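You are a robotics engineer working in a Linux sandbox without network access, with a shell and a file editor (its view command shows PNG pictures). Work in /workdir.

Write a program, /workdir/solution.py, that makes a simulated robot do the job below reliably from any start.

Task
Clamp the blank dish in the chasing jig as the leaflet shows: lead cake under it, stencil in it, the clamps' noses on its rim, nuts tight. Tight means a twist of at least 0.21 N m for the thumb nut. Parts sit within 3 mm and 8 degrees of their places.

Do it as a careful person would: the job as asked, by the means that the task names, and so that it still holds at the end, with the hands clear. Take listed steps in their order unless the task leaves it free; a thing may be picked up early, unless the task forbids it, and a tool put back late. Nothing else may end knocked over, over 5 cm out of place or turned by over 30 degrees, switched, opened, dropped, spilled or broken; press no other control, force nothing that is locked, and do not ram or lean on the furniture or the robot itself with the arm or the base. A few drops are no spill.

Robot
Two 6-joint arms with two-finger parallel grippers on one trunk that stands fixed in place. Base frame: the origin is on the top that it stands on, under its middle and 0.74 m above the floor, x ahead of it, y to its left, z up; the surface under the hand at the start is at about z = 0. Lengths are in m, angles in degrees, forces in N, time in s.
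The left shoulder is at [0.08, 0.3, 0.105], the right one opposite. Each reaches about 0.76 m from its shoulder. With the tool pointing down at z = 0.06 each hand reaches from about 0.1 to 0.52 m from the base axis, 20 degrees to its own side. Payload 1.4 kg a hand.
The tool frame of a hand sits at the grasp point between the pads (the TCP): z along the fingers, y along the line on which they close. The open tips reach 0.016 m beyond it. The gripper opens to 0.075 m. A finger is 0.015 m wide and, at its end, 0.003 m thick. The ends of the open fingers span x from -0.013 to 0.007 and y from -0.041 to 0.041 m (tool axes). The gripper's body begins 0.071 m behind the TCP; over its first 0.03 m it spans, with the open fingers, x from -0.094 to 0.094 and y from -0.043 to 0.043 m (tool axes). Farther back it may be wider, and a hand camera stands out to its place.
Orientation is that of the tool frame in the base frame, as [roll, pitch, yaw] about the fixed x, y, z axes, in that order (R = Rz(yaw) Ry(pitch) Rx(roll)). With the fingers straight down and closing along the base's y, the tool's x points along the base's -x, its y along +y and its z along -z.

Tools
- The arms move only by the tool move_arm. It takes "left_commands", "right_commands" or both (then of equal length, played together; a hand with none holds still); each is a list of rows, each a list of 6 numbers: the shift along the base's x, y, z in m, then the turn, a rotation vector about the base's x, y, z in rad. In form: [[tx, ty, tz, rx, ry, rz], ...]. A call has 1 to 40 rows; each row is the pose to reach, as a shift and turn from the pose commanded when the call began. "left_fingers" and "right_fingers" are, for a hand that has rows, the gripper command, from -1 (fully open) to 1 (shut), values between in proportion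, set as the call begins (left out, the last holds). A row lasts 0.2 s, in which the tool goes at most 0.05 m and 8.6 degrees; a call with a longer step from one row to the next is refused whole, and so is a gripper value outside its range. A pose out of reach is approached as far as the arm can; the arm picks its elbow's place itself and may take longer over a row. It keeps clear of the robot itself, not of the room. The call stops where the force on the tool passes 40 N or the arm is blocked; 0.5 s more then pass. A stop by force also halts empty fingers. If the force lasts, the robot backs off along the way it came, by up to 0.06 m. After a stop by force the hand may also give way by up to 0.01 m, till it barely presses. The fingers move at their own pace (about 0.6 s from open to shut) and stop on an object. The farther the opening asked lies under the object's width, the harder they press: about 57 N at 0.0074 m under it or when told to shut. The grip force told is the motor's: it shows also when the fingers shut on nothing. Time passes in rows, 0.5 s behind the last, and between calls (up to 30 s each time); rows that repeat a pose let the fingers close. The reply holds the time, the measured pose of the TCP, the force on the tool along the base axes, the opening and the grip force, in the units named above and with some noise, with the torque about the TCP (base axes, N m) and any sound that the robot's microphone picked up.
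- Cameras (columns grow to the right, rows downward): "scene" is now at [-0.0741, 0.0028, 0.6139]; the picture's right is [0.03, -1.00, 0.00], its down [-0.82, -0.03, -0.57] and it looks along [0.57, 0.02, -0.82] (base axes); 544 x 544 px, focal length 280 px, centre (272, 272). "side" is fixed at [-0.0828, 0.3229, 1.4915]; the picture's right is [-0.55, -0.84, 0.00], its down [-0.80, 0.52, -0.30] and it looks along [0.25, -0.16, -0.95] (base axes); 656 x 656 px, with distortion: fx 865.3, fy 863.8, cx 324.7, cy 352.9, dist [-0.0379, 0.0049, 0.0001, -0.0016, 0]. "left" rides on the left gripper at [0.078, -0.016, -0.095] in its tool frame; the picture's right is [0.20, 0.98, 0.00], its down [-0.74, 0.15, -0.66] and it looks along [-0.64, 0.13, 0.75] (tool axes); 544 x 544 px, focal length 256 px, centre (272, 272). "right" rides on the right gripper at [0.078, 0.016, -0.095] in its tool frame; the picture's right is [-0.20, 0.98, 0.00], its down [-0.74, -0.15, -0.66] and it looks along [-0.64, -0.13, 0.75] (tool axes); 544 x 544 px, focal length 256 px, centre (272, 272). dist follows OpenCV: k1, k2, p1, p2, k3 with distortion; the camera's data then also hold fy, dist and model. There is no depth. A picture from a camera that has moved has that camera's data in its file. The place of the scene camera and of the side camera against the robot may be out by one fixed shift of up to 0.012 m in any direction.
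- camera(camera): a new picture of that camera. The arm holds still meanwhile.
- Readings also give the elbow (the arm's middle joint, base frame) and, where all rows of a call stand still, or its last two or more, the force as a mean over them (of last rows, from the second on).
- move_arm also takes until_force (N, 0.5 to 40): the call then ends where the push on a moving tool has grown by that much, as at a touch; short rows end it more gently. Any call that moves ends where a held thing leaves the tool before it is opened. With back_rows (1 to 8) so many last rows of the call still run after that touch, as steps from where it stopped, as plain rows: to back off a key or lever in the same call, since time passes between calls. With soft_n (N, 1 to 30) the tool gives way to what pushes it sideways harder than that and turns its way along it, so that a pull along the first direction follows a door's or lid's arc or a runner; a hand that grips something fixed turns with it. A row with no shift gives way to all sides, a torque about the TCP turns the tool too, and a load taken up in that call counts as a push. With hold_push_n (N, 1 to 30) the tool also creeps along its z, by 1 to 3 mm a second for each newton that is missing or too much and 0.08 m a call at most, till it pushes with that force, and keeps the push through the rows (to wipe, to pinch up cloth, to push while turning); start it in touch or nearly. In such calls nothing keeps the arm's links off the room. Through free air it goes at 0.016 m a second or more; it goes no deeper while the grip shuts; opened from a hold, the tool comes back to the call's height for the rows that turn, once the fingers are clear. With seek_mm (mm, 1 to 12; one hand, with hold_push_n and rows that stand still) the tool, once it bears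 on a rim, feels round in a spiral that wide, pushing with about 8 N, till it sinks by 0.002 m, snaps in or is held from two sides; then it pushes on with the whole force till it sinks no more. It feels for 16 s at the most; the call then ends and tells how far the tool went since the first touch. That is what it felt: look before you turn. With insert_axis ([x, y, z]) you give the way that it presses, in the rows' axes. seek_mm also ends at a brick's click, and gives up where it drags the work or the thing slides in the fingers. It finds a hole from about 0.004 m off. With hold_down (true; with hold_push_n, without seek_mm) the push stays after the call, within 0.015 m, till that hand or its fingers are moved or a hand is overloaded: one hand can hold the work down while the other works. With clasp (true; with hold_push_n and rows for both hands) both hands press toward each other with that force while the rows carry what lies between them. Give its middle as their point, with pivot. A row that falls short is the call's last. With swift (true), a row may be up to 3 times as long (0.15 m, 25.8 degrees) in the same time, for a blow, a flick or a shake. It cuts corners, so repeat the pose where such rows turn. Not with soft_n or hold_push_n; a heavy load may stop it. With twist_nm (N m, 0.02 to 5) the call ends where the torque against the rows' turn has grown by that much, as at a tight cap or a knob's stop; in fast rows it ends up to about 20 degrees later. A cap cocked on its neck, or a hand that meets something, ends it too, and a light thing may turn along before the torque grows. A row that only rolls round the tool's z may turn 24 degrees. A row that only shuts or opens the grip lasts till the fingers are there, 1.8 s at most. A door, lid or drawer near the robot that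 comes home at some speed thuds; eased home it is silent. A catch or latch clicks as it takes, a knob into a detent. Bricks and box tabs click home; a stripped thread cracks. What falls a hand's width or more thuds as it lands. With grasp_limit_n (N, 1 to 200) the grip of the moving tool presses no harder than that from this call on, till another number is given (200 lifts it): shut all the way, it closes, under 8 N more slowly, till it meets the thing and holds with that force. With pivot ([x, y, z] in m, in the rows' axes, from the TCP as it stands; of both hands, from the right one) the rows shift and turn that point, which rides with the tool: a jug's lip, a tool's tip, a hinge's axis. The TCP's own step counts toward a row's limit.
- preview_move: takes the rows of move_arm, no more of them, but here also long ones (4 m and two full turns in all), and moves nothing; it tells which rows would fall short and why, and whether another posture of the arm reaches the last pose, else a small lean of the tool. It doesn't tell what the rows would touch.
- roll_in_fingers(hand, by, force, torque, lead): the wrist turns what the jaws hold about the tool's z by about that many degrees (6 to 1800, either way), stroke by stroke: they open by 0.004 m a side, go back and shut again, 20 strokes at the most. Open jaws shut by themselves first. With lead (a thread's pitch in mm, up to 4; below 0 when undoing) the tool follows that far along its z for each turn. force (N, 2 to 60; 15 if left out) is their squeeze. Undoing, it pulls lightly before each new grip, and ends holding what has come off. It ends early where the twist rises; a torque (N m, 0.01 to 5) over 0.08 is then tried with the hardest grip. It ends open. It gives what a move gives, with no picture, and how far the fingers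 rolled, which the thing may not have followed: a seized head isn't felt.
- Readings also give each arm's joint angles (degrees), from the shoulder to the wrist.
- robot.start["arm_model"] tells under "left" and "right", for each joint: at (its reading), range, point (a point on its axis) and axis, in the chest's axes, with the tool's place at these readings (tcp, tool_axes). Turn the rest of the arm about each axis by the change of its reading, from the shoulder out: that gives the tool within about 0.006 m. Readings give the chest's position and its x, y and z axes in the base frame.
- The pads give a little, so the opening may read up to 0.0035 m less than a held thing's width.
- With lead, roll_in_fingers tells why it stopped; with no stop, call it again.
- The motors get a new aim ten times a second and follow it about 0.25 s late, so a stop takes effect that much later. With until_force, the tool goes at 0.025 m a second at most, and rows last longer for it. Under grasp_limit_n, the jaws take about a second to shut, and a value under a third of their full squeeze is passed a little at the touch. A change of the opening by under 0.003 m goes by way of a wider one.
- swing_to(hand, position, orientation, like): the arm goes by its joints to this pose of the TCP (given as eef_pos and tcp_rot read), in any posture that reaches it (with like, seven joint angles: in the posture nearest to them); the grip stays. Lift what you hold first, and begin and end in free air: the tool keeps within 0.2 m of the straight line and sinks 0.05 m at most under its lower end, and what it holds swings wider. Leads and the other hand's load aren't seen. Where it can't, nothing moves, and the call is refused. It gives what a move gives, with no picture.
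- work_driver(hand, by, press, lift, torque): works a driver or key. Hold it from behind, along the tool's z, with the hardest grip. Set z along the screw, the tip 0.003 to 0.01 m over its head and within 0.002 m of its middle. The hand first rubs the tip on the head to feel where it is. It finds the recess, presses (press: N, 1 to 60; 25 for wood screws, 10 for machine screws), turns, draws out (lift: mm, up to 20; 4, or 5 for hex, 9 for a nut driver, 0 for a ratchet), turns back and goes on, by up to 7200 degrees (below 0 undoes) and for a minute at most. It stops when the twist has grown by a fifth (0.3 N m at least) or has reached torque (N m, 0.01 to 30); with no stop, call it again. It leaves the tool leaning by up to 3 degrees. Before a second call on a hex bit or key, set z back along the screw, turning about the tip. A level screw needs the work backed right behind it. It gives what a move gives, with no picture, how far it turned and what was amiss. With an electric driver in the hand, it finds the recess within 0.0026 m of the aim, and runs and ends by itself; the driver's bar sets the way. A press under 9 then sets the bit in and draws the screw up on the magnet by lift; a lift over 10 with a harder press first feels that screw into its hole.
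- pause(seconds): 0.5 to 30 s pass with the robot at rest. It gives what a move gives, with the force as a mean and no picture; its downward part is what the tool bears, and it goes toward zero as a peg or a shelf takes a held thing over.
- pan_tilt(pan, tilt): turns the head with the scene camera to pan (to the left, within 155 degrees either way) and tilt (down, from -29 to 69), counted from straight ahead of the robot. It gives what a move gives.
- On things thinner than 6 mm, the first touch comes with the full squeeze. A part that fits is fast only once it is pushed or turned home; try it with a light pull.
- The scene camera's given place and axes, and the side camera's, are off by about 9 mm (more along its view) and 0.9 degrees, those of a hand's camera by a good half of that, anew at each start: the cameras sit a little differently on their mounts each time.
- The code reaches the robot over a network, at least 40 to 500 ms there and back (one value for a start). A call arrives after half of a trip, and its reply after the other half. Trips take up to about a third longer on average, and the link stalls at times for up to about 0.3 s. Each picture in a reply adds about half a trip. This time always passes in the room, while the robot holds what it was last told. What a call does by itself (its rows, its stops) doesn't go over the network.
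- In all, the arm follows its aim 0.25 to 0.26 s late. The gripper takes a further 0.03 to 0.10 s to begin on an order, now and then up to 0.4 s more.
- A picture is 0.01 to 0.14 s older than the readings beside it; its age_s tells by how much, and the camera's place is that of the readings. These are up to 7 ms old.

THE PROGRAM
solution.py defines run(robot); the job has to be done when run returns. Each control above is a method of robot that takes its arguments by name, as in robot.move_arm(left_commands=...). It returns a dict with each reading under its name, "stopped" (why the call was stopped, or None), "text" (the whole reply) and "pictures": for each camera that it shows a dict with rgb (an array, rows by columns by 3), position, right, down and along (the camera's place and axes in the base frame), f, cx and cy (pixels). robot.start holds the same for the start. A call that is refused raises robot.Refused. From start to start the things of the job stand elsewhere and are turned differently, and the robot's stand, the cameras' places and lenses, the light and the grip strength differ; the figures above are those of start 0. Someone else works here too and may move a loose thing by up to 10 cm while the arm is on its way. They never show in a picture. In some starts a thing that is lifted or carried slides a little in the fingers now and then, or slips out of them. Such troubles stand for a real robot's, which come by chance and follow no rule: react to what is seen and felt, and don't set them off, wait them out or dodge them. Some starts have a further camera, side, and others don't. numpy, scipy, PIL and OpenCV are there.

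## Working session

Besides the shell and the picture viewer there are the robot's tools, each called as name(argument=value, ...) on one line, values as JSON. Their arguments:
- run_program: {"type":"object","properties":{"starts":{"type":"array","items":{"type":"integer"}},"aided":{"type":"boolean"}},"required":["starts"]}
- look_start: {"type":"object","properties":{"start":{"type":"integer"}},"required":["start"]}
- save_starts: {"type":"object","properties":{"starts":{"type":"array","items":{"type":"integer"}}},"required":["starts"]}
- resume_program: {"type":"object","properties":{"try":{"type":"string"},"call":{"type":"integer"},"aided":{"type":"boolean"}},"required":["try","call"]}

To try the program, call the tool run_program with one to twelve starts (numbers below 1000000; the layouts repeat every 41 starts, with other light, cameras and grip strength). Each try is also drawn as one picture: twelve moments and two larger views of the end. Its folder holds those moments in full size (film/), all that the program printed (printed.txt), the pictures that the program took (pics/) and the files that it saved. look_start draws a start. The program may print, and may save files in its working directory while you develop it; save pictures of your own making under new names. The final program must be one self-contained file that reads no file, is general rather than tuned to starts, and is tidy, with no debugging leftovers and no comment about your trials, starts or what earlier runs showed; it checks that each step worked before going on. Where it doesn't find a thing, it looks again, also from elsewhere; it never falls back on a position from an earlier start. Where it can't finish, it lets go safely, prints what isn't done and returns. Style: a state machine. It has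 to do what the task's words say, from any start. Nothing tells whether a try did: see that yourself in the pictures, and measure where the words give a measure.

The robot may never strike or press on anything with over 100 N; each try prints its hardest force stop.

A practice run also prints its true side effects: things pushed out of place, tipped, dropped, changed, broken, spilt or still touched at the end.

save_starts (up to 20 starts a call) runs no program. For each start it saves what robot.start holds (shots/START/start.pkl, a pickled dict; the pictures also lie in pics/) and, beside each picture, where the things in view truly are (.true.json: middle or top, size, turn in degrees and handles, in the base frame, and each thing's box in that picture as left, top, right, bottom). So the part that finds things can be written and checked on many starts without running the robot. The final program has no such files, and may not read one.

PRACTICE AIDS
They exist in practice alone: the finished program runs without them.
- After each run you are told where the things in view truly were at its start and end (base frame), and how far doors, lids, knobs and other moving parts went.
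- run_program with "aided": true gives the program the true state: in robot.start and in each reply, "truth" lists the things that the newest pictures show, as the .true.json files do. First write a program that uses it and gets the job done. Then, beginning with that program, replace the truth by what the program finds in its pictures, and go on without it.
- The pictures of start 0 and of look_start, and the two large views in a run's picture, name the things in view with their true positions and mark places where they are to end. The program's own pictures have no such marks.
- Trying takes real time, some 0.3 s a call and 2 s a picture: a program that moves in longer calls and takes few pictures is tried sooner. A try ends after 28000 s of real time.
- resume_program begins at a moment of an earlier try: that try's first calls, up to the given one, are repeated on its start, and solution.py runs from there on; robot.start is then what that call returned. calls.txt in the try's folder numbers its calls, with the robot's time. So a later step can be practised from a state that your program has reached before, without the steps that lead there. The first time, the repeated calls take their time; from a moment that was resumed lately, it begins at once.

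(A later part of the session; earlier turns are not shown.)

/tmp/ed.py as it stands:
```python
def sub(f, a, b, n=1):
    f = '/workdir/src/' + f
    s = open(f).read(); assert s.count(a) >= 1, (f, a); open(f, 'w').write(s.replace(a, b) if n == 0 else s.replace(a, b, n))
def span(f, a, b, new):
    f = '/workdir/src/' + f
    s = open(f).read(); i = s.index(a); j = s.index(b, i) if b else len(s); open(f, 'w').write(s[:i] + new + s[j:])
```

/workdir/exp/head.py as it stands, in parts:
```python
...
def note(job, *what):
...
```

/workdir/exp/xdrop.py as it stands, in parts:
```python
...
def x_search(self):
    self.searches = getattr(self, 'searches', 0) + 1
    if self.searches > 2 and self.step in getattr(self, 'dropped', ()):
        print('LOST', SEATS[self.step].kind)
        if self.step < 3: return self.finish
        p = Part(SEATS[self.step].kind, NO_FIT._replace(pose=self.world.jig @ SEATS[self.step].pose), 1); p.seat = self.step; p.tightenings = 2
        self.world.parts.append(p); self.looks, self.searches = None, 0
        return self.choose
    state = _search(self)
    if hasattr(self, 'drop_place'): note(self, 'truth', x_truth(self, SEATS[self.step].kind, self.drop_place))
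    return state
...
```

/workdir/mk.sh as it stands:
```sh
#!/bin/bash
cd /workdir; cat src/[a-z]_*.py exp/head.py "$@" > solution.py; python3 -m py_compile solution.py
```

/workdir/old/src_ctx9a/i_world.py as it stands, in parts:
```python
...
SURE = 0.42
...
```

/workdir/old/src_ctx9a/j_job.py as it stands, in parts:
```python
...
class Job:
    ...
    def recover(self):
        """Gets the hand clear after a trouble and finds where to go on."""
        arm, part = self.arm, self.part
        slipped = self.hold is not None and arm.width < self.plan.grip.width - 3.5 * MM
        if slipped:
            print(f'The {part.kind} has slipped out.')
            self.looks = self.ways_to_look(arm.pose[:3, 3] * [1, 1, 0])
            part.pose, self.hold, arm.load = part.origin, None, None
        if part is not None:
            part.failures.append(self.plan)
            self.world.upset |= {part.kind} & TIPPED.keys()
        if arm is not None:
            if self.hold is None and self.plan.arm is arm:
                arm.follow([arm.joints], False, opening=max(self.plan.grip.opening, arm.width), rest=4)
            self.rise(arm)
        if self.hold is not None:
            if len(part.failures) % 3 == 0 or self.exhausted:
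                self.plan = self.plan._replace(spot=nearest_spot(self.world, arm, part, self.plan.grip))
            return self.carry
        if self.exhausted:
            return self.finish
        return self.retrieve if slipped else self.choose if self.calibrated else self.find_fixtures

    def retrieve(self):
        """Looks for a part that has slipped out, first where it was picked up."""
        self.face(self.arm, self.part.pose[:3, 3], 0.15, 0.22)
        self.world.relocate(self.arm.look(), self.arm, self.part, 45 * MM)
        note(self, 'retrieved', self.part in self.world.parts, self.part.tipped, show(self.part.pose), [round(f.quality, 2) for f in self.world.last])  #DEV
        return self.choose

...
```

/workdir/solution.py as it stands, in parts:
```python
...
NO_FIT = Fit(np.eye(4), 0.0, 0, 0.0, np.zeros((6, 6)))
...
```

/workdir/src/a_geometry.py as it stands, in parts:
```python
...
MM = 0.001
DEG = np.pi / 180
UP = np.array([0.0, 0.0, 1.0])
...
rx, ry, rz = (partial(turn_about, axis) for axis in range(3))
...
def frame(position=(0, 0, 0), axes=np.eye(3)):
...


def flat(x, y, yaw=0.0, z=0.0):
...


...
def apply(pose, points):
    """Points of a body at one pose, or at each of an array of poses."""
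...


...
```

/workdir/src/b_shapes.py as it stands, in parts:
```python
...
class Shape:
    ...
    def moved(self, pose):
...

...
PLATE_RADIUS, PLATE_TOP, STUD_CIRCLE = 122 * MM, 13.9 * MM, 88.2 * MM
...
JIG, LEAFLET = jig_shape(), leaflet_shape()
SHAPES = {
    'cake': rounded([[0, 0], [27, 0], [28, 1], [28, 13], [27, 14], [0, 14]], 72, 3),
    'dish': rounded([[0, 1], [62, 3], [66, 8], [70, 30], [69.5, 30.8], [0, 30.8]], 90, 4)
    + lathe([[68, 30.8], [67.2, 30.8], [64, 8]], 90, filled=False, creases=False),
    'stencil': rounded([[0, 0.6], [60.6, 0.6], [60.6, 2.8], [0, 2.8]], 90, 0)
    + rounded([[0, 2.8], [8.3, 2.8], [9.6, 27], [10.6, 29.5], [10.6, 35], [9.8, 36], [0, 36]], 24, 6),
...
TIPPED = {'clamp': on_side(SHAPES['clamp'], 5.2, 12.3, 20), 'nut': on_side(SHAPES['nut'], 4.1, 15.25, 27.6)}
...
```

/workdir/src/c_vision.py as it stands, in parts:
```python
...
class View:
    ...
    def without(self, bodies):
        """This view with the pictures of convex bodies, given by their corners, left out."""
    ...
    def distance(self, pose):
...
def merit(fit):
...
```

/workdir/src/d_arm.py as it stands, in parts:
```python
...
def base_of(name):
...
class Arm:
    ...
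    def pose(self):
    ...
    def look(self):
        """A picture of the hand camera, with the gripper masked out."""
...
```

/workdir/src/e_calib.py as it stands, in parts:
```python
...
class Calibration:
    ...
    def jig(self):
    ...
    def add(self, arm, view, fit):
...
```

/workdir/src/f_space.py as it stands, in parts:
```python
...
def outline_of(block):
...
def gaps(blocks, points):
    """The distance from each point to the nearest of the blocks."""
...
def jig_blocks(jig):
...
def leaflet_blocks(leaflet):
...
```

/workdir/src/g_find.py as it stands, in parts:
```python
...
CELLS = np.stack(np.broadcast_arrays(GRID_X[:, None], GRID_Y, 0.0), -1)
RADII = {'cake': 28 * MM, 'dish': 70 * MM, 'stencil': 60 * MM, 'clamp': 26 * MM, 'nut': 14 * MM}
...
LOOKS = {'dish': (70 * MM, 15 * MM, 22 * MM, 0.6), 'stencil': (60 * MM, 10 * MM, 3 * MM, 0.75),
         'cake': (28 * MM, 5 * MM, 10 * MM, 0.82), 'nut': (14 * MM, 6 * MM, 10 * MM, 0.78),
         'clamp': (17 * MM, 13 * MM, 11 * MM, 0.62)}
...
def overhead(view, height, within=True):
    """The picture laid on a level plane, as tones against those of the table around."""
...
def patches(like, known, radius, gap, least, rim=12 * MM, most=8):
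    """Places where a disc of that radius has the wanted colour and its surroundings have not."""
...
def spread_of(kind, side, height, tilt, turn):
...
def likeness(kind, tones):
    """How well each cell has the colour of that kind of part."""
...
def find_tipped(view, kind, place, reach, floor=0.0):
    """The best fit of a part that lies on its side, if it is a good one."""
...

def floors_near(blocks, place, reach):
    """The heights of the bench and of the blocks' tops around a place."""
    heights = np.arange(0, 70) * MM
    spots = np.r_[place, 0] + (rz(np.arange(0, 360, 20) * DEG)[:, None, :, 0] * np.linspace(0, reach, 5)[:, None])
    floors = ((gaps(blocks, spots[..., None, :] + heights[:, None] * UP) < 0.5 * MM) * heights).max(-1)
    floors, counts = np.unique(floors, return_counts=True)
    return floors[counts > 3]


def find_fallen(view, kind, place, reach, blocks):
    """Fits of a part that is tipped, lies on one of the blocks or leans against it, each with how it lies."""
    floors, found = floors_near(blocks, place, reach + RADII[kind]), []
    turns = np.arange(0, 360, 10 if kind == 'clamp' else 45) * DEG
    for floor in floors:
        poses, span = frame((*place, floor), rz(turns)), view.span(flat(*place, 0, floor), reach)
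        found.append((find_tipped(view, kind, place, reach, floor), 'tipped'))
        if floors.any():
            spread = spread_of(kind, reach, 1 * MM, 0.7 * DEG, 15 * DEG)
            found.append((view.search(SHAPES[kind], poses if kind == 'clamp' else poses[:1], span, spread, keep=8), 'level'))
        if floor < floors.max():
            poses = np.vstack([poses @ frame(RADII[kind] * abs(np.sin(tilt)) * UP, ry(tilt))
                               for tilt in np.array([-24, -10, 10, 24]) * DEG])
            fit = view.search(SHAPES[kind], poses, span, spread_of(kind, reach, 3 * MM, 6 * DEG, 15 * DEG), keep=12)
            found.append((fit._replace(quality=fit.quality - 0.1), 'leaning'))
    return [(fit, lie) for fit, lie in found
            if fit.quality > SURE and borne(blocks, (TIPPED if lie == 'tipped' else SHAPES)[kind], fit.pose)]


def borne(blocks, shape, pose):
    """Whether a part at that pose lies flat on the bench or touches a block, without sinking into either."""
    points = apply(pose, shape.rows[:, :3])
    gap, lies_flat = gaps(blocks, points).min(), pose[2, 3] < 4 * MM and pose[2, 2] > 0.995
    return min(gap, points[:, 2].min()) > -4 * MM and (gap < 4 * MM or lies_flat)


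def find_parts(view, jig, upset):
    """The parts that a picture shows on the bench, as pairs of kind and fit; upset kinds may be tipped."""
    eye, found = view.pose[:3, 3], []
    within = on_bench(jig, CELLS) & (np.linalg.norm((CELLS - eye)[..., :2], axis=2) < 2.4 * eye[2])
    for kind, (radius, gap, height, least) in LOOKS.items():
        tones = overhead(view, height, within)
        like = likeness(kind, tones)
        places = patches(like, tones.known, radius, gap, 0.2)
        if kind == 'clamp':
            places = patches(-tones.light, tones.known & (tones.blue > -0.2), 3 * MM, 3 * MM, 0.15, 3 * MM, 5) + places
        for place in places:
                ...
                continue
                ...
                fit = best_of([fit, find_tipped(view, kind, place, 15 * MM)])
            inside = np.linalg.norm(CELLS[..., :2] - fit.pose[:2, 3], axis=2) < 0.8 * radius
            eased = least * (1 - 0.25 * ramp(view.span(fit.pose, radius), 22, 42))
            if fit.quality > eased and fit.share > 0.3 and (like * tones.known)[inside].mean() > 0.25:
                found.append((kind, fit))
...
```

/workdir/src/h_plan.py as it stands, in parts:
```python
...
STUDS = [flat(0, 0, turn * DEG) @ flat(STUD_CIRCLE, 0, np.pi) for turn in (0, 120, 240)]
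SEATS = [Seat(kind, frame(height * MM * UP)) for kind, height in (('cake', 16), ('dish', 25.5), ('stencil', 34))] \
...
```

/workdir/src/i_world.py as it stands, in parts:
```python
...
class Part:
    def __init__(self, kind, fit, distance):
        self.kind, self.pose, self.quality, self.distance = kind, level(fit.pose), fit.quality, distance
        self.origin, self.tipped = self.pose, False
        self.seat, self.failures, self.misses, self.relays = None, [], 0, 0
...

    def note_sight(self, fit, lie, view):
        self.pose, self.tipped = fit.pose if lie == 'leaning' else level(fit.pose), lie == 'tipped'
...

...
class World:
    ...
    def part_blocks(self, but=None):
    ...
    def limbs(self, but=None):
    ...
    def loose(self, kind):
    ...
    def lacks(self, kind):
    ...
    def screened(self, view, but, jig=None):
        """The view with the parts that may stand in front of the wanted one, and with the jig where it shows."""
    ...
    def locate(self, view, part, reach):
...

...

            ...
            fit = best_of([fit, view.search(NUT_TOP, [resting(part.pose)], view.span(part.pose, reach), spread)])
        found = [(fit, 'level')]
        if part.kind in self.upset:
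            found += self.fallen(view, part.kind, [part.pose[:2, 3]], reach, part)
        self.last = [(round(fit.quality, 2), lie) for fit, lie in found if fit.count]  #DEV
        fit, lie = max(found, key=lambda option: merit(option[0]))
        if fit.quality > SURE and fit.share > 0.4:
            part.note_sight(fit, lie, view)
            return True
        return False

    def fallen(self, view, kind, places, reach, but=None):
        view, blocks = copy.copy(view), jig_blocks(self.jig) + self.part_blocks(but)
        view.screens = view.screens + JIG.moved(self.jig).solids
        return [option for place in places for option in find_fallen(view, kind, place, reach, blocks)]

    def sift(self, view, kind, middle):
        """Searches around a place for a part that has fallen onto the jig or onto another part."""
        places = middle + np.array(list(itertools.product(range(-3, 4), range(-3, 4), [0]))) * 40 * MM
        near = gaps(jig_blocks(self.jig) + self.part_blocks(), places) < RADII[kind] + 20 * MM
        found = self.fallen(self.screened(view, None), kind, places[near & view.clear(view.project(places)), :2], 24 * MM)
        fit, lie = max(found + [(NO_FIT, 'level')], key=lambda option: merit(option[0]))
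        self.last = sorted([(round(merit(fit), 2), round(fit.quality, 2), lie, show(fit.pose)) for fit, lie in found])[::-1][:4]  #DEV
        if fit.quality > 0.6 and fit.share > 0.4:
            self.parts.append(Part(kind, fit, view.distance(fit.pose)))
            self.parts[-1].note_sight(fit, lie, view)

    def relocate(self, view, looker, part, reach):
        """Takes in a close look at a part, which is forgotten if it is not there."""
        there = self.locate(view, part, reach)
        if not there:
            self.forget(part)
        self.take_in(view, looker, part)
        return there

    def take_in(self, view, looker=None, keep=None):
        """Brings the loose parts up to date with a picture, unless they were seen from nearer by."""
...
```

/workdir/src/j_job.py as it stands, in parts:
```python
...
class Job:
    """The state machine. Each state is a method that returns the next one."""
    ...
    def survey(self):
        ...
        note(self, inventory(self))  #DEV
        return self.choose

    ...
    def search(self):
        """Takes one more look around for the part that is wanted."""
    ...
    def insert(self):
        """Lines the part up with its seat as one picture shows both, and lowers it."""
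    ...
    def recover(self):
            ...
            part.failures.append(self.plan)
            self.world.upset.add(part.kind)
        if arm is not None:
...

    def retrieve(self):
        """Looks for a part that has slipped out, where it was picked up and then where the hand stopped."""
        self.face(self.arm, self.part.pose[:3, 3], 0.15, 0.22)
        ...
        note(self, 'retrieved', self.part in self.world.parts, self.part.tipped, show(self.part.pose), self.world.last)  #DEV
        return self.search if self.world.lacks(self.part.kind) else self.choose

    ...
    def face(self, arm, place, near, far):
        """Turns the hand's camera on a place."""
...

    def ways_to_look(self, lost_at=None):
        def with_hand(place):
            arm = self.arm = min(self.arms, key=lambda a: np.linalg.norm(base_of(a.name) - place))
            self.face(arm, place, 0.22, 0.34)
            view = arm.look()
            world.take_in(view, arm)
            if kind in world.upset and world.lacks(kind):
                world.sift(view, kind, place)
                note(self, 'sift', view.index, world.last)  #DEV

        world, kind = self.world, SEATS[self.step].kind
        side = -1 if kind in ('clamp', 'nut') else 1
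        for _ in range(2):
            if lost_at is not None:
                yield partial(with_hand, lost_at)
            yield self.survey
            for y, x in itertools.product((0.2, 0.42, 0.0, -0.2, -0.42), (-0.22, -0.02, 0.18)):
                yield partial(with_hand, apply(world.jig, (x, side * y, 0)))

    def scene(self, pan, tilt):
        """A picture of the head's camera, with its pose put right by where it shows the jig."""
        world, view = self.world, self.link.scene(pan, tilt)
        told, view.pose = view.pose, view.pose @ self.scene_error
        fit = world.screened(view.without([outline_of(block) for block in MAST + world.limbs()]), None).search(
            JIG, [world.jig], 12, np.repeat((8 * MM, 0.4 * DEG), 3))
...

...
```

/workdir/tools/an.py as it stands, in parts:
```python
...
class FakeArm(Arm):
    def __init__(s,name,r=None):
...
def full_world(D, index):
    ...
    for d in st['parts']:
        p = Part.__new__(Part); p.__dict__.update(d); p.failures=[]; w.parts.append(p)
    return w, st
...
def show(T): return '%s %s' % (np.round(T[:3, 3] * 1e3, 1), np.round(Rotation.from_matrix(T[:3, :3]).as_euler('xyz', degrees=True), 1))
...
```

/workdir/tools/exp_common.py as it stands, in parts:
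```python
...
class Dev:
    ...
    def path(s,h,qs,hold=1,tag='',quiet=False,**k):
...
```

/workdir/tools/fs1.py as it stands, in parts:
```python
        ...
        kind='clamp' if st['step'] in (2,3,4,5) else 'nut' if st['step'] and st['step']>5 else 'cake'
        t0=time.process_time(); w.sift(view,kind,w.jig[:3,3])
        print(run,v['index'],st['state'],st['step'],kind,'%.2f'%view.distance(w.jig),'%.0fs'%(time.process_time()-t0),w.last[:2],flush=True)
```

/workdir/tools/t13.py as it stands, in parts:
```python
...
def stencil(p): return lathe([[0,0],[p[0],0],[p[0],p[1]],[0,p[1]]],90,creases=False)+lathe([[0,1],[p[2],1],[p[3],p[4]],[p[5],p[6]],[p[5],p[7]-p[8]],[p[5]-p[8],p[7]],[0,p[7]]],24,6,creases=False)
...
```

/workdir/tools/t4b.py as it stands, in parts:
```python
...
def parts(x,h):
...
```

View /workdir/v/m.png

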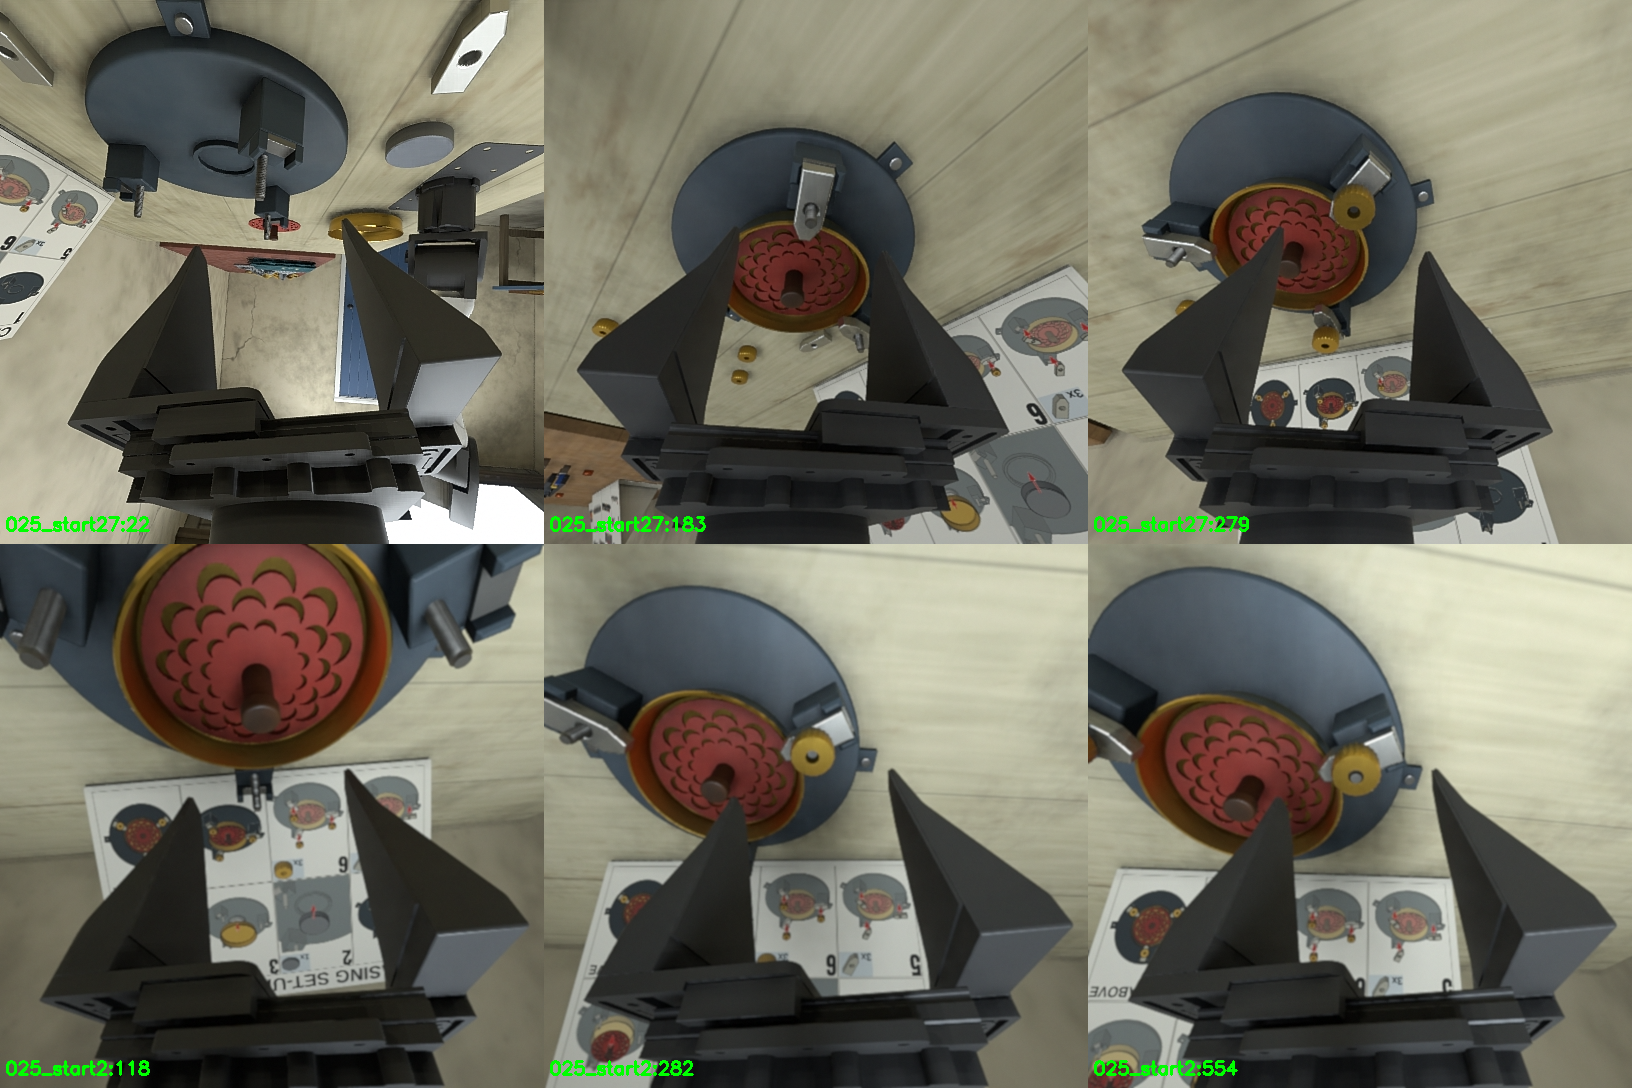

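```bash
cd /workdir && python3 - <<'P'
import sys; sys.path.insert(0,'tools')
from ed import *
span('g_find.py', 'def floors_near', 'def find_parts', '''def floors_near(blocks, place, reach):
    """The heights of the bench and of the blocks' tops around a place."""
    heights = np.arange(0, 70) * MM
    spots = np.r_[place, 0] + rz(np.arange(0, 360, 20) * DEG)[:, None, :, 0] * np.linspace(0, reach, 5)[:, None]
    floors = ((gaps(blocks, spots[..., None, :] + heights[:, None] * UP) < 0.5 * MM) * heights).max(-1)
    floors, counts = np.unique(floors, return_counts=True)
    return floors[counts > 3]


def borne(blocks, shape, pose):
    """Whether a part at that pose lies flat on the bench or touches a block, without sinking into either."""
    points = apply(pose, shape.rows[:, :3])
    gap, lies_flat = gaps(blocks, points).min(), pose[2, 3] < 4 * MM and pose[2, 2] > 0.995
    return min(gap, points[:, 2].min()) > -4 * MM and (gap < 4 * MM or lies_flat)


def stray_colour(view, kind, jig, floor):
    """How well each cell has the colour of a part at that floor, and not that of the jig or the stencil."""
    tones = overhead(view, floor + LOOKS[kind][2])
    cool = tones.blue - tones.red
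    plate = cool[tones.known & (np.abs(np.linalg.norm(CELLS - jig[:3, 3], axis=2) - 0.8 * PLATE_RADIUS) < 15 * MM)]
    other = (cool > np.median(plate) - 0.13 if len(plate) else False) | (tones.red > 0.42) & (kind != 'stencil')
    return likeness(kind, tones) * ~other * tones.known, tones.known


def find_fallen(view, kind, jig, blocks, place, reach):
    """Fits of a part that may lie on one of the blocks or lean against it, each with how it lies."""
    floors, found = floors_near(blocks, place, reach + RADII[kind]), []
    turns = rz(np.arange(0, 360, 10 if kind == 'clamp' else 45) * DEG)
    tilts = np.array([frame(RADII[kind] * abs(np.sin(a)) * UP, ry(a)) for a in np.array([-24, -10, 10, 24]) * DEG])
    for floor in floors:
        poses, span = frame((*place, floor), turns), view.span(flat(*place, 0, floor), reach)
        fit = view.search(SHAPES[kind], poses, span, spread_of(kind, reach, 1 * MM, 0.7 * DEG, 15 * DEG), keep=8)
        found += [(fit, 'level'), (find_tipped(view, kind, place, reach, floor), 'tipped')]
        if floor < floors.max():
            fit = view.search(SHAPES[kind], np.vstack(poses[:, None] @ tilts), span,
                              spread_of(kind, reach, 3 * MM, 6 * DEG, 15 * DEG), keep=12)
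            found.append((fit._replace(quality=fit.quality - 0.1), 'leaning'))
    return [(fit, lie) for fit, lie in found
            if fit.quality > SURE and borne(blocks, (TIPPED if lie == 'tipped' else SHAPES)[kind], fit.pose)
            and stray_colour(view, kind, jig, fit.pose[2, 3])[0][covered(kind, fit.pose)].mean() > 0.35]


def covered(kind, pose):
    return np.linalg.norm(CELLS[..., :2] - pose[:2, 3], axis=2) < 0.8 * LOOKS[kind][0]


''')
sub('g_find.py', """            inside = np.linalg.norm(CELLS[..., :2] - fit.pose[:2, 3], axis=2) < 0.8 * radius
""", "")
sub('g_find.py', "(like * tones.known)[inside].mean()", "(like * tones.known)[covered(kind, fit.pose)].mean()")
span('i_world.py', "        found = [(fit, 'level')]", "    def relocate", '''        found = [(fit, 'level')]
        if part.fallen:
            found += self.fallen(view, part.kind, [part.pose[:2, 3]], reach, part)
        elif part.kind in self.upset:
            found.append((find_tipped(view, part.kind, part.pose[:2, 3], reach), 'tipped'))
        self.last = [(round(fit.quality, 2), lie) for fit, lie in found if fit.count]  #DEV
        fit, lie = max(found, key=lambda option: merit(option[0]))
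        if fit.quality > SURE and fit.share > 0.4:
            part.sighted(view, fit, lie)
            return True
        return False

    def fallen(self, view, kind, places, reach, but=None):
        view, blocks = copy.copy(view), jig_blocks(self.jig) + self.part_blocks(but)
        view.screens = view.screens + JIG.moved(self.jig).solids
        return [option for place in places for option in find_fallen(view, kind, self.jig, blocks, place, reach)]

    def sift(self, view, looker, kind):
        """Searches the jig and the other parts for a part that has fallen onto them."""
        known = [block for part in self.parts if RADII[part.kind] < 50 * MM for block in part_blocks(part.kind, part.pose)]
        bare = view.without([outline_of(block) for block in known + leaflet_blocks(self.leaflet) + self.limbs(looker)])
        near = gaps(jig_blocks(self.jig) + self.part_blocks(), CELLS[::4, ::4]) < RADII[kind] + 10 * MM
        near = np.kron(near, np.ones((4, 4), bool)) & (np.linalg.norm(CELLS - view.pose[:3, 3], axis=2) < 0.42)
        like, seen = stray_colour(bare, kind, self.jig, PLATE_TOP)
        places = patches(like, seen & near, *LOOKS[kind][:2], 0.15)
        found = self.fallen(self.screened(view, None), kind, places, 15 * MM + 0.3 * RADII[kind])
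        fit, lie = max(found + [(NO_FIT, 'level')], key=lambda option: merit(option[0]))
        self.last = len(places), sorted([(round(merit(fit), 2), round(fit.quality, 2), lie, show(fit.pose)) for fit, lie in found])[::-1][:4]  #DEV
        if fit.quality > 0.6 and fit.share > 0.4:
            self.parts.append(Part(kind, fit, view.distance(fit.pose), fallen=True))
            self.parts[-1].sighted(view, fit, lie)

''')
sub('i_world.py', "def note_sight(self, fit, lie, view):", "def sighted(self, view, fit, lie):")
sub('i_world.py', "def __init__(self, kind, fit, distance):", "def __init__(self, kind, fit, distance, fallen=False):")
sub('i_world.py', "self.origin, self.tipped = self.pose, False", "self.origin, self.tipped, self.fallen = self.pose, False, fallen")
span('j_job.py', "    def ways_to_look", "    def scene(", '''    def ways_to_look(self, lost_at=None):
        """Looks over the bench, then for a part that lies on something, and then all once more."""
        def with_hand(place, near=0.22, sifting=False):
            arm = self.arm = min(self.arms, key=lambda a: np.linalg.norm(base_of(a.name) - place))
            self.face(arm, place, near, near + 0.12)
            view = arm.look()
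            world.take_in(view, arm)
            if sifting and world.lacks(kind):
                world.sift(view, arm, kind)
                note(self, 'sift', view.index, world.last)  #DEV

        world, kind = self.world, SEATS[self.step].kind
        side = -1 if kind in ('clamp', 'nut') else 1
        for again in (False, True):
            if lost_at is not None:
                yield partial(with_hand, lost_at, sifting=again)
            yield self.survey
            for y, x in itertools.product((0.2, 0.42, 0.0, -0.2, -0.42), (-0.22, -0.02, 0.18)):
                yield partial(with_hand, apply(world.jig, (x, side * y, 0)), sifting=again)
            between_posts = [apply(world.jig, -stud[:3, 3]) for stud in STUDS]
            for place in between_posts + [part.pose[:3, 3] for part in world.loose('dish') + world.loose('stencil')]:
                yield partial(with_hand, place, 0.17, True)

''')
sub('j_job.py', "return self.search if self.world.lacks(self.part.kind) else self.choose", "return self.choose")
sub('j_job.py', "where it was picked up and then where the hand stopped", "first where it was picked up")
sub('j_job.py', "self.world.upset.add(part.kind)", "self.world.upset |= {part.kind} & TIPPED.keys()")
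P
sed -i 's/w.sift(view,kind,w.jig\[:3,3\])/w.sift(view,[a for a in w.arms if a.name==view.name][0],kind)/; s/last+90/last+40/' tools/fs1.py
sed -i 's/p.__dict__.update(d); p.failures/p.fallen=False; p.__dict__.update(d); p.failures/' tools/an.py
export OMP_NUM_THREADS=1 OPENBLAS_NUM_THREADS=1; (timeout 300 python3 tools/fs1.py runs/025_start27 runs/025_start7 > v/a.txt 2>&1 &  timeout 300 python3 tools/fs1.py runs/025_start2 runs/025_start19 > v/b.txt 2>&1; wait); cat v/a.txt v/b.txt
```

```text
runs/025_start27 22 survey None cake 0.31 1s (1, [])
runs/025_start27 82 approach 2 clamp 0.23 20s (7, [(0.28, 0.56, 'tipped', '[285.  125.9  14. ] [  0.2   0.1 -29.1]'), (0.25, 0.69, 'level', '[521.9 285.3   0.1] [ 0. -0. 27.]'), (0.24, 0.84, 'tipped', '[475.8 278.9   0. ] [  -0.1    0.  -151.1]'), (0.12, 0.44, 'level', '[310.4 400.1   0. ] [ 0.  -0.  97.5]')])
runs/025_start27 183 approach 5 clamp 0.28 10s (3, [])
runs/025_start27 279 approach 8 nut 0.29 13s (5, [])
runs/025_start27 337 tighten None cake 0.28 0s (0, [])
runs/025_start27 449 tighten None cake 0.23 0s (0, [])
runs/025_start27 550 tighten None cake 0.25 0s (0, [])
runs/025_start27 664 tighten None cake 0.22 0s (0, [])
runs/025_start7 63 approach 1 cake 0.20 4s (3, [])
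runs/025_start7 147 approach 3 clamp 0.21 0s (0, [])
runs/025_start7 195 approach 5 clamp 0.28 12s (5, [(0.38, 0.76, 'level', '[498.3 224.5   0.1] [ -0.2   0.  -99.2]'), (0.34, 0.67, 'tipped', '[496.6 259.7   0.1] [-0.1 -0.  77.1]')])
runs/025_start7 245 approach 6 nut 0.28 6s (4, [(0.16, 0.92, 'tipped', '[324.1 417.3  14. ] [ 0.   0.  99.8]')])
runs/025_start7 289 grasp 7 nut 0.32 2s (1, [(0.22, 0.44, 'leaning', '[280.2 310.4  36.6] [  8.3 -16.7 134.5]'), (0.14, 0.7, 'level', '[275.2 316.4  35.9] [ 0.  0. 90.]')])
runs/025_start7 338 approach 8 nut 0.30 2s (1, [])
runs/025_start7 476 tighten None cake 0.23 0s (0, [])
runs/025_start7 578 tighten None cake 0.21 0s (0, [])
runs/025_start7 686 tighten None cake 0.26 0s (0, [])
runs/025_start7 726 finish None cake 0.21 0s (0, [])
runs/025_start2 22 survey None cake 0.32 0s (0, [])
runs/025_start2 94 inspect 1 cake 0.23 5s (2, [])
runs/025_start2 144 grasp 3 clamp 0.31 21s (7, [])
runs/025_start2 190 approach 5 clamp 0.28 16s (7, [])
runs/025_start2 282 approach 8 nut 0.28 15s (5, [(0.14, 0.76, 'leaning', '[ 400.3 -330.6   16.6] [  0.1 -11.2 135. ]'), (0.12, 0.9, 'tipped', '[ 394.9 -327.7   14. ] [-0.  -0.  33.2]'), (0.12, 0.75, 'level', '[ 401.2 -333.3   14. ] [ -0.   0. -45.]')])
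runs/025_start2 344 tighten None cake 0.27 2s (1, [])
runs/025_start2 454 tighten None cake 0.22 0s (0, [])
runs/025_start2 554 tighten None cake 0.25 0s (0, [])
runs/025_start2 656 tighten None cake 0.21 0s (0, [])
runs/025_start19 22 survey None cake 0.26 2s (2, [])
runs/025_start19 66 approach 1 cake 0.22 2s (1, [])
runs/025_start19 129 approach 3 clamp 0.21 0s (0, [])
runs/025_start19 187 approach 5 clamp 0.22 14s (7, [(0.23, 0.45, 'level', '[ 291.9 -157.5   36. ] [   0.    -0.  -116.3]')])
runs/025_start19 234 approach 6 nut 0.28 5s (4, [])
runs/025_start19 300 search 8 nut 0.25 4s (2, [(0.14, 1.0, 'tipped', '[ 323.3 -118.2   14. ] [-0.   0.  12.7]')])
runs/025_start19 401 tighten None cake 0.30 0s (0, [])
runs/025_start19 517 tighten None cake 0.23 0s (0, [])
runs/025_start19 620 tighten None cake 0.26 0s (0, [])
runs/025_start19 721 tighten None cake 0.23 0s (0, [])
```

```bash
cd /workdir && python3 - <<'P'
s=open('exp/xdrop.py').read()
s=s.replace("if self.searches > 2 and","if self.searches > 5 and")
s+='''
_ways = Job.ways_to_look
def x_ways(self, lost_at=None):
    for k, look in enumerate(_ways(self, lost_at)):
        if not hasattr(self, 'drop_place') or (k == 0 and lost_at is not None) or len(getattr(look, 'args', ())) == 3: yield look
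Job.ways_to_look = x_ways
'''
open('exp/xdrop.py','w').write(s)
P
echo "DROPS = (3, 4, 5, 6, 7, 8)" > exp/d1.py; echo "DROPS = (0, 1, 2)" > exp/d2.py; ./mk.sh exp/d1.py exp/xdrop.py
```

```text
(no output)
```

run_program(starts=[2,12,22,24], aided=true)

```text
start 2: the program ran to its end; ended at 763 s after 252 calls; force stops 0; side effects: none; picture: runs/026_start2/film.png
truly, at the start (base frame, m): lead cake middle [0.385, -0.011, 0.007], turned -161.0 degrees; blank dish middle [0.204, -0.071, 0.016], turned -102.0 degrees; scale stencil middle [0.372, 0.148, 0.018], turned -83.0 degrees; strap clamp middle [0.192, -0.39, 0.006], turned -143.0 degrees; strap clamp middle [0.214, -0.494, 0.006], turned 158.0 degrees; strap clamp middle [0.336, -0.597, 0.006], turned -48.0 degrees; thumb nut middle [0.064, -0.484, 0.008], turned 169.0 degrees; thumb nut middle [0.437, -0.695, 0.008], turned 86.0 degrees; thumb nut middle [0.102, -0.625, 0.008], turned -2.0 degrees
truly, at the end (base frame, m): lead cake middle [0.335, -0.27, 0.023], turned 154.0 degrees; blank dish middle [0.336, -0.27, 0.041], turned -157.0 degrees; scale stencil middle [0.336, -0.271, 0.052], turned -128.0 degrees; strap clamp middle [0.241, -0.352, 0.019], turned -105.0 degrees; strap clamp middle [0.424, -0.27, 0.062], turned 0.0 degrees; strap clamp middle [0.29, -0.193, 0.062], turned 119.0 degrees; thumb nut middle [0.064, -0.484, 0.008], turned 169.0 degrees; thumb nut middle [0.437, -0.695, 0.008], turned 86.0 degrees; thumb nut middle [0.102, -0.625, 0.008], turned -2.0 degrees
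DROP clamp 91.0 0.08 [([-75.0, -53.0, 22.0], 0)]
carry: dropped
The clamp has slipped out.
DROP clamp 124.0 0.08 [([-75.0, -53.0, 22.0], 0), ([-108.0, -90.0, 26.0], 90)]
carry: dropped
The clamp has slipped out.
No clamp was found that can be picked up.
Not done: a clamp is not in its place; a nut is not in its place; a nut is not in its place; a nut is not in its place.

start 12: the program ran to its end; ended at 891 s after 297 calls; force stops 0; side effects: none; picture: runs/026_start12/film.png
truly, at the start (base frame, m): lead cake middle [0.084, 0.494, 0.007], turned 171.0 degrees; blank dish middle [0.339, 0.575, 0.016], turned -2.0 degrees; scale stencil middle [0.183, 0.73, 0.018], turned -88.0 degrees; strap clamp middle [0.218, 0.162, 0.006], turned 102.0 degrees; strap clamp middle [0.448, 0.129, 0.006], turned -92.0 degrees; strap clamp middle [0.295, 0.025, 0.006], turned -47.0 degrees; thumb nut middle [0.314, -0.067, 0.008], turned -8.0 degrees; thumb nut middle [0.341, 0.151, 0.008], turned 11.0 degrees; thumb nut middle [0.15, 0.114, 0.008], turned 159.0 degrees; jig leaflet middle [0.573, 0.45, 0.133], turned -83.0 degrees
truly, at the end (base frame, m): lead cake middle [0.335, 0.33, 0.023], turned 65.0 degrees; blank dish middle [0.336, 0.33, 0.04], turned -19.0 degrees; scale stencil middle [0.336, 0.329, 0.052], turned -163.0 degrees; strap clamp middle [0.29, 0.407, 0.062], turned 120.0 degrees; strap clamp middle [0.423, 0.329, 0.062], turned 1.0 degrees; strap clamp middle [0.344, 0.236, 0.022], turned 17.0 degrees; thumb nut middle [0.314, -0.067, 0.008], turned -8.0 degrees; thumb nut middle [0.341, 0.151, 0.008], turned 11.0 degrees; thumb nut middle [0.15, 0.114, 0.008], turned 159.0 degrees
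DROP clamp 130.0 0.06 [([-128.0, -72.0, 10.0], 90)]
carry: dropped
The clamp has slipped out.
DROP clamp 65.0 0.08 [([88.0, -0.0, 62.0], 0), ([9.0, -93.0, 22.0], 180)]
carry: dropped
The clamp has slipped out.
grasp: the left arm does not reach [0.19 0.25 0.03]
grasp: the left arm stopped: out of reach
No clamp was found that can be picked up.
Not done: a clamp is not in its place; a nut is not in its place; a nut is not in its place; a nut is not in its place.

start 22: the program ran to its end; ended at 1378 s after 442 calls; force stops 0; side effects: none; picture: runs/026_start22/film.png
truly, at the start (base frame, m): lead cake middle [0.168, 0.702, 0.007], turned 22.0 degrees; blank dish middle [0.128, 0.478, 0.016], turned -171.0 degrees; scale stencil middle [0.388, 0.611, 0.018], turned 152.0 degrees; strap clamp middle [0.308, 0.053, 0.006], turned -110.0 degrees; strap clamp middle [0.471, 0.022, 0.006], turned 158.0 degrees; strap clamp middle [0.179, 0.153, 0.006], turned -8.0 degrees; thumb nut middle [0.453, 0.179, 0.008], turned 69.0 degrees; thumb nut middle [0.292, 0.153, 0.008], turned -162.0 degrees; thumb nut middle [0.238, -0.104, 0.008], turned 126.0 degrees; jig leaflet middle [0.592, 0.276, 0.133], turned -90.0 degrees
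truly, at the end (base frame, m): lead cake middle [0.335, 0.331, 0.023], turned -53.0 degrees; blank dish middle [0.335, 0.331, 0.04], turned 129.0 degrees; scale stencil middle [0.336, 0.33, 0.052], turned 107.0 degrees; strap clamp middle [0.342, 0.247, 0.026], turned -24.0 degrees; strap clamp middle [0.424, 0.33, 0.062], turned 0.0 degrees; strap clamp middle [0.24, 0.324, 0.022], turned -108.0 degrees; thumb nut middle [0.385, 0.309, 0.052], turned 81.0 degrees; thumb nut middle [0.423, 0.33, 0.083], turned -160.0 degrees; thumb nut middle [0.344, 0.281, 0.052], turned -172.0 degrees
DROP clamp 125.0 0.08 [([-142.0, -119.0, 6.0], 0)]
carry: dropped
The clamp has slipped out.
DROP clamp 81.0 0.08 [([0.0, -89.0, 26.0], 90), ([88.0, 2.0, 62.0], 0)]
carry: dropped
The clamp has slipped out.
LOST clamp
DROP clamp 94.0 0.06 [([-97.0, -5.0, 22.0], 0)]
carry: dropped
The clamp has slipped out.
LOST clamp
DROP nut 50.0 0.08 [([12.0, -48.0, 52.0], 44)]
carry: dropped
The nut has slipped out.
DROP nut 65.0 0.08 [([43.0, -15.0, 50.0], 90), ([86.0, 2.0, 83.0], 0), ([8.0, -48.0, 52.0], 47)]
carry: dropped
The nut has slipped out.
LOST nut
approach: no grip of the nut holds up to a close look
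No nut was found that can be picked up.
Not done: a nut is not in its place; a nut is not tight.

start 24: the program ran to its end; ended at 1205 s after 295 calls; force stops 0; side effects: none; picture: runs/026_start24/film.png
truly, at the start (base frame, m): lead cake middle [0.262, 0.462, 0.007], turned -4.0 degrees; blank dish middle [0.398, 0.227, 0.016], turned -160.0 degrees; scale stencil middle [0.471, 0.413, 0.018], turned 93.0 degrees; strap clamp middle [0.169, 0.013, 0.006], turned -90.0 degrees; strap clamp middle [0.212, -0.073, 0.006], turned 29.0 degrees; strap clamp middle [0.329, -0.206, 0.006], turned -69.0 degrees; thumb nut middle [0.225, -0.416, 0.008], turned 53.0 degrees; thumb nut middle [0.371, -0.314, 0.008], turned 113.0 degrees; thumb nut middle [0.396, -0.245, 0.008], turned 78.0 degrees; jig leaflet middle [0.635, -0.1, 0.133], turned -82.0 degrees
truly, at the end (base frame, m): lead cake middle [0.335, 0.03, 0.023], turned -77.0 degrees; blank dish middle [0.335, 0.029, 0.04], turned -176.0 degrees; scale stencil middle [0.336, 0.029, 0.052], turned 14.0 degrees; strap clamp middle [0.29, 0.049, 0.054], turned -71.0 degrees; strap clamp middle [0.304, -0.005, 0.053], turned 52.0 degrees; strap clamp middle [0.423, 0.03, 0.062], turned 0.0 degrees; thumb nut middle [0.225, -0.416, 0.008], turned 53.0 degrees; thumb nut middle [0.371, -0.314, 0.008], turned 113.0 degrees; thumb nut middle [0.396, -0.245, 0.008], turned 78.0 degrees
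grasp: the left arm stopped: stopped in row 12 (left hand): the held thing left the tool; the commanded pose is now the measured one
The stencil has slipped out.
DROP clamp 61.0 0.08 [([-46.0, 20.0, 54.0], 27)]
carry: dropped
The clamp has slipped out.
DROP clamp 57.0 0.08 [([-46.0, 19.0, 54.0], 26), ([-31.0, -35.0, 53.0], 25)]
carry: dropped
The clamp has slipped out.
approach: no grip of the clamp holds up to a close look
grasp: the clamp is not where it was
approach: no grip of the clamp holds up to a close look
LOST clamp
No clamp was found that can be picked up.
Not done: a clamp is not in its place; a nut is not in its place; a nut is not in its place; a nut is not in its place.
```

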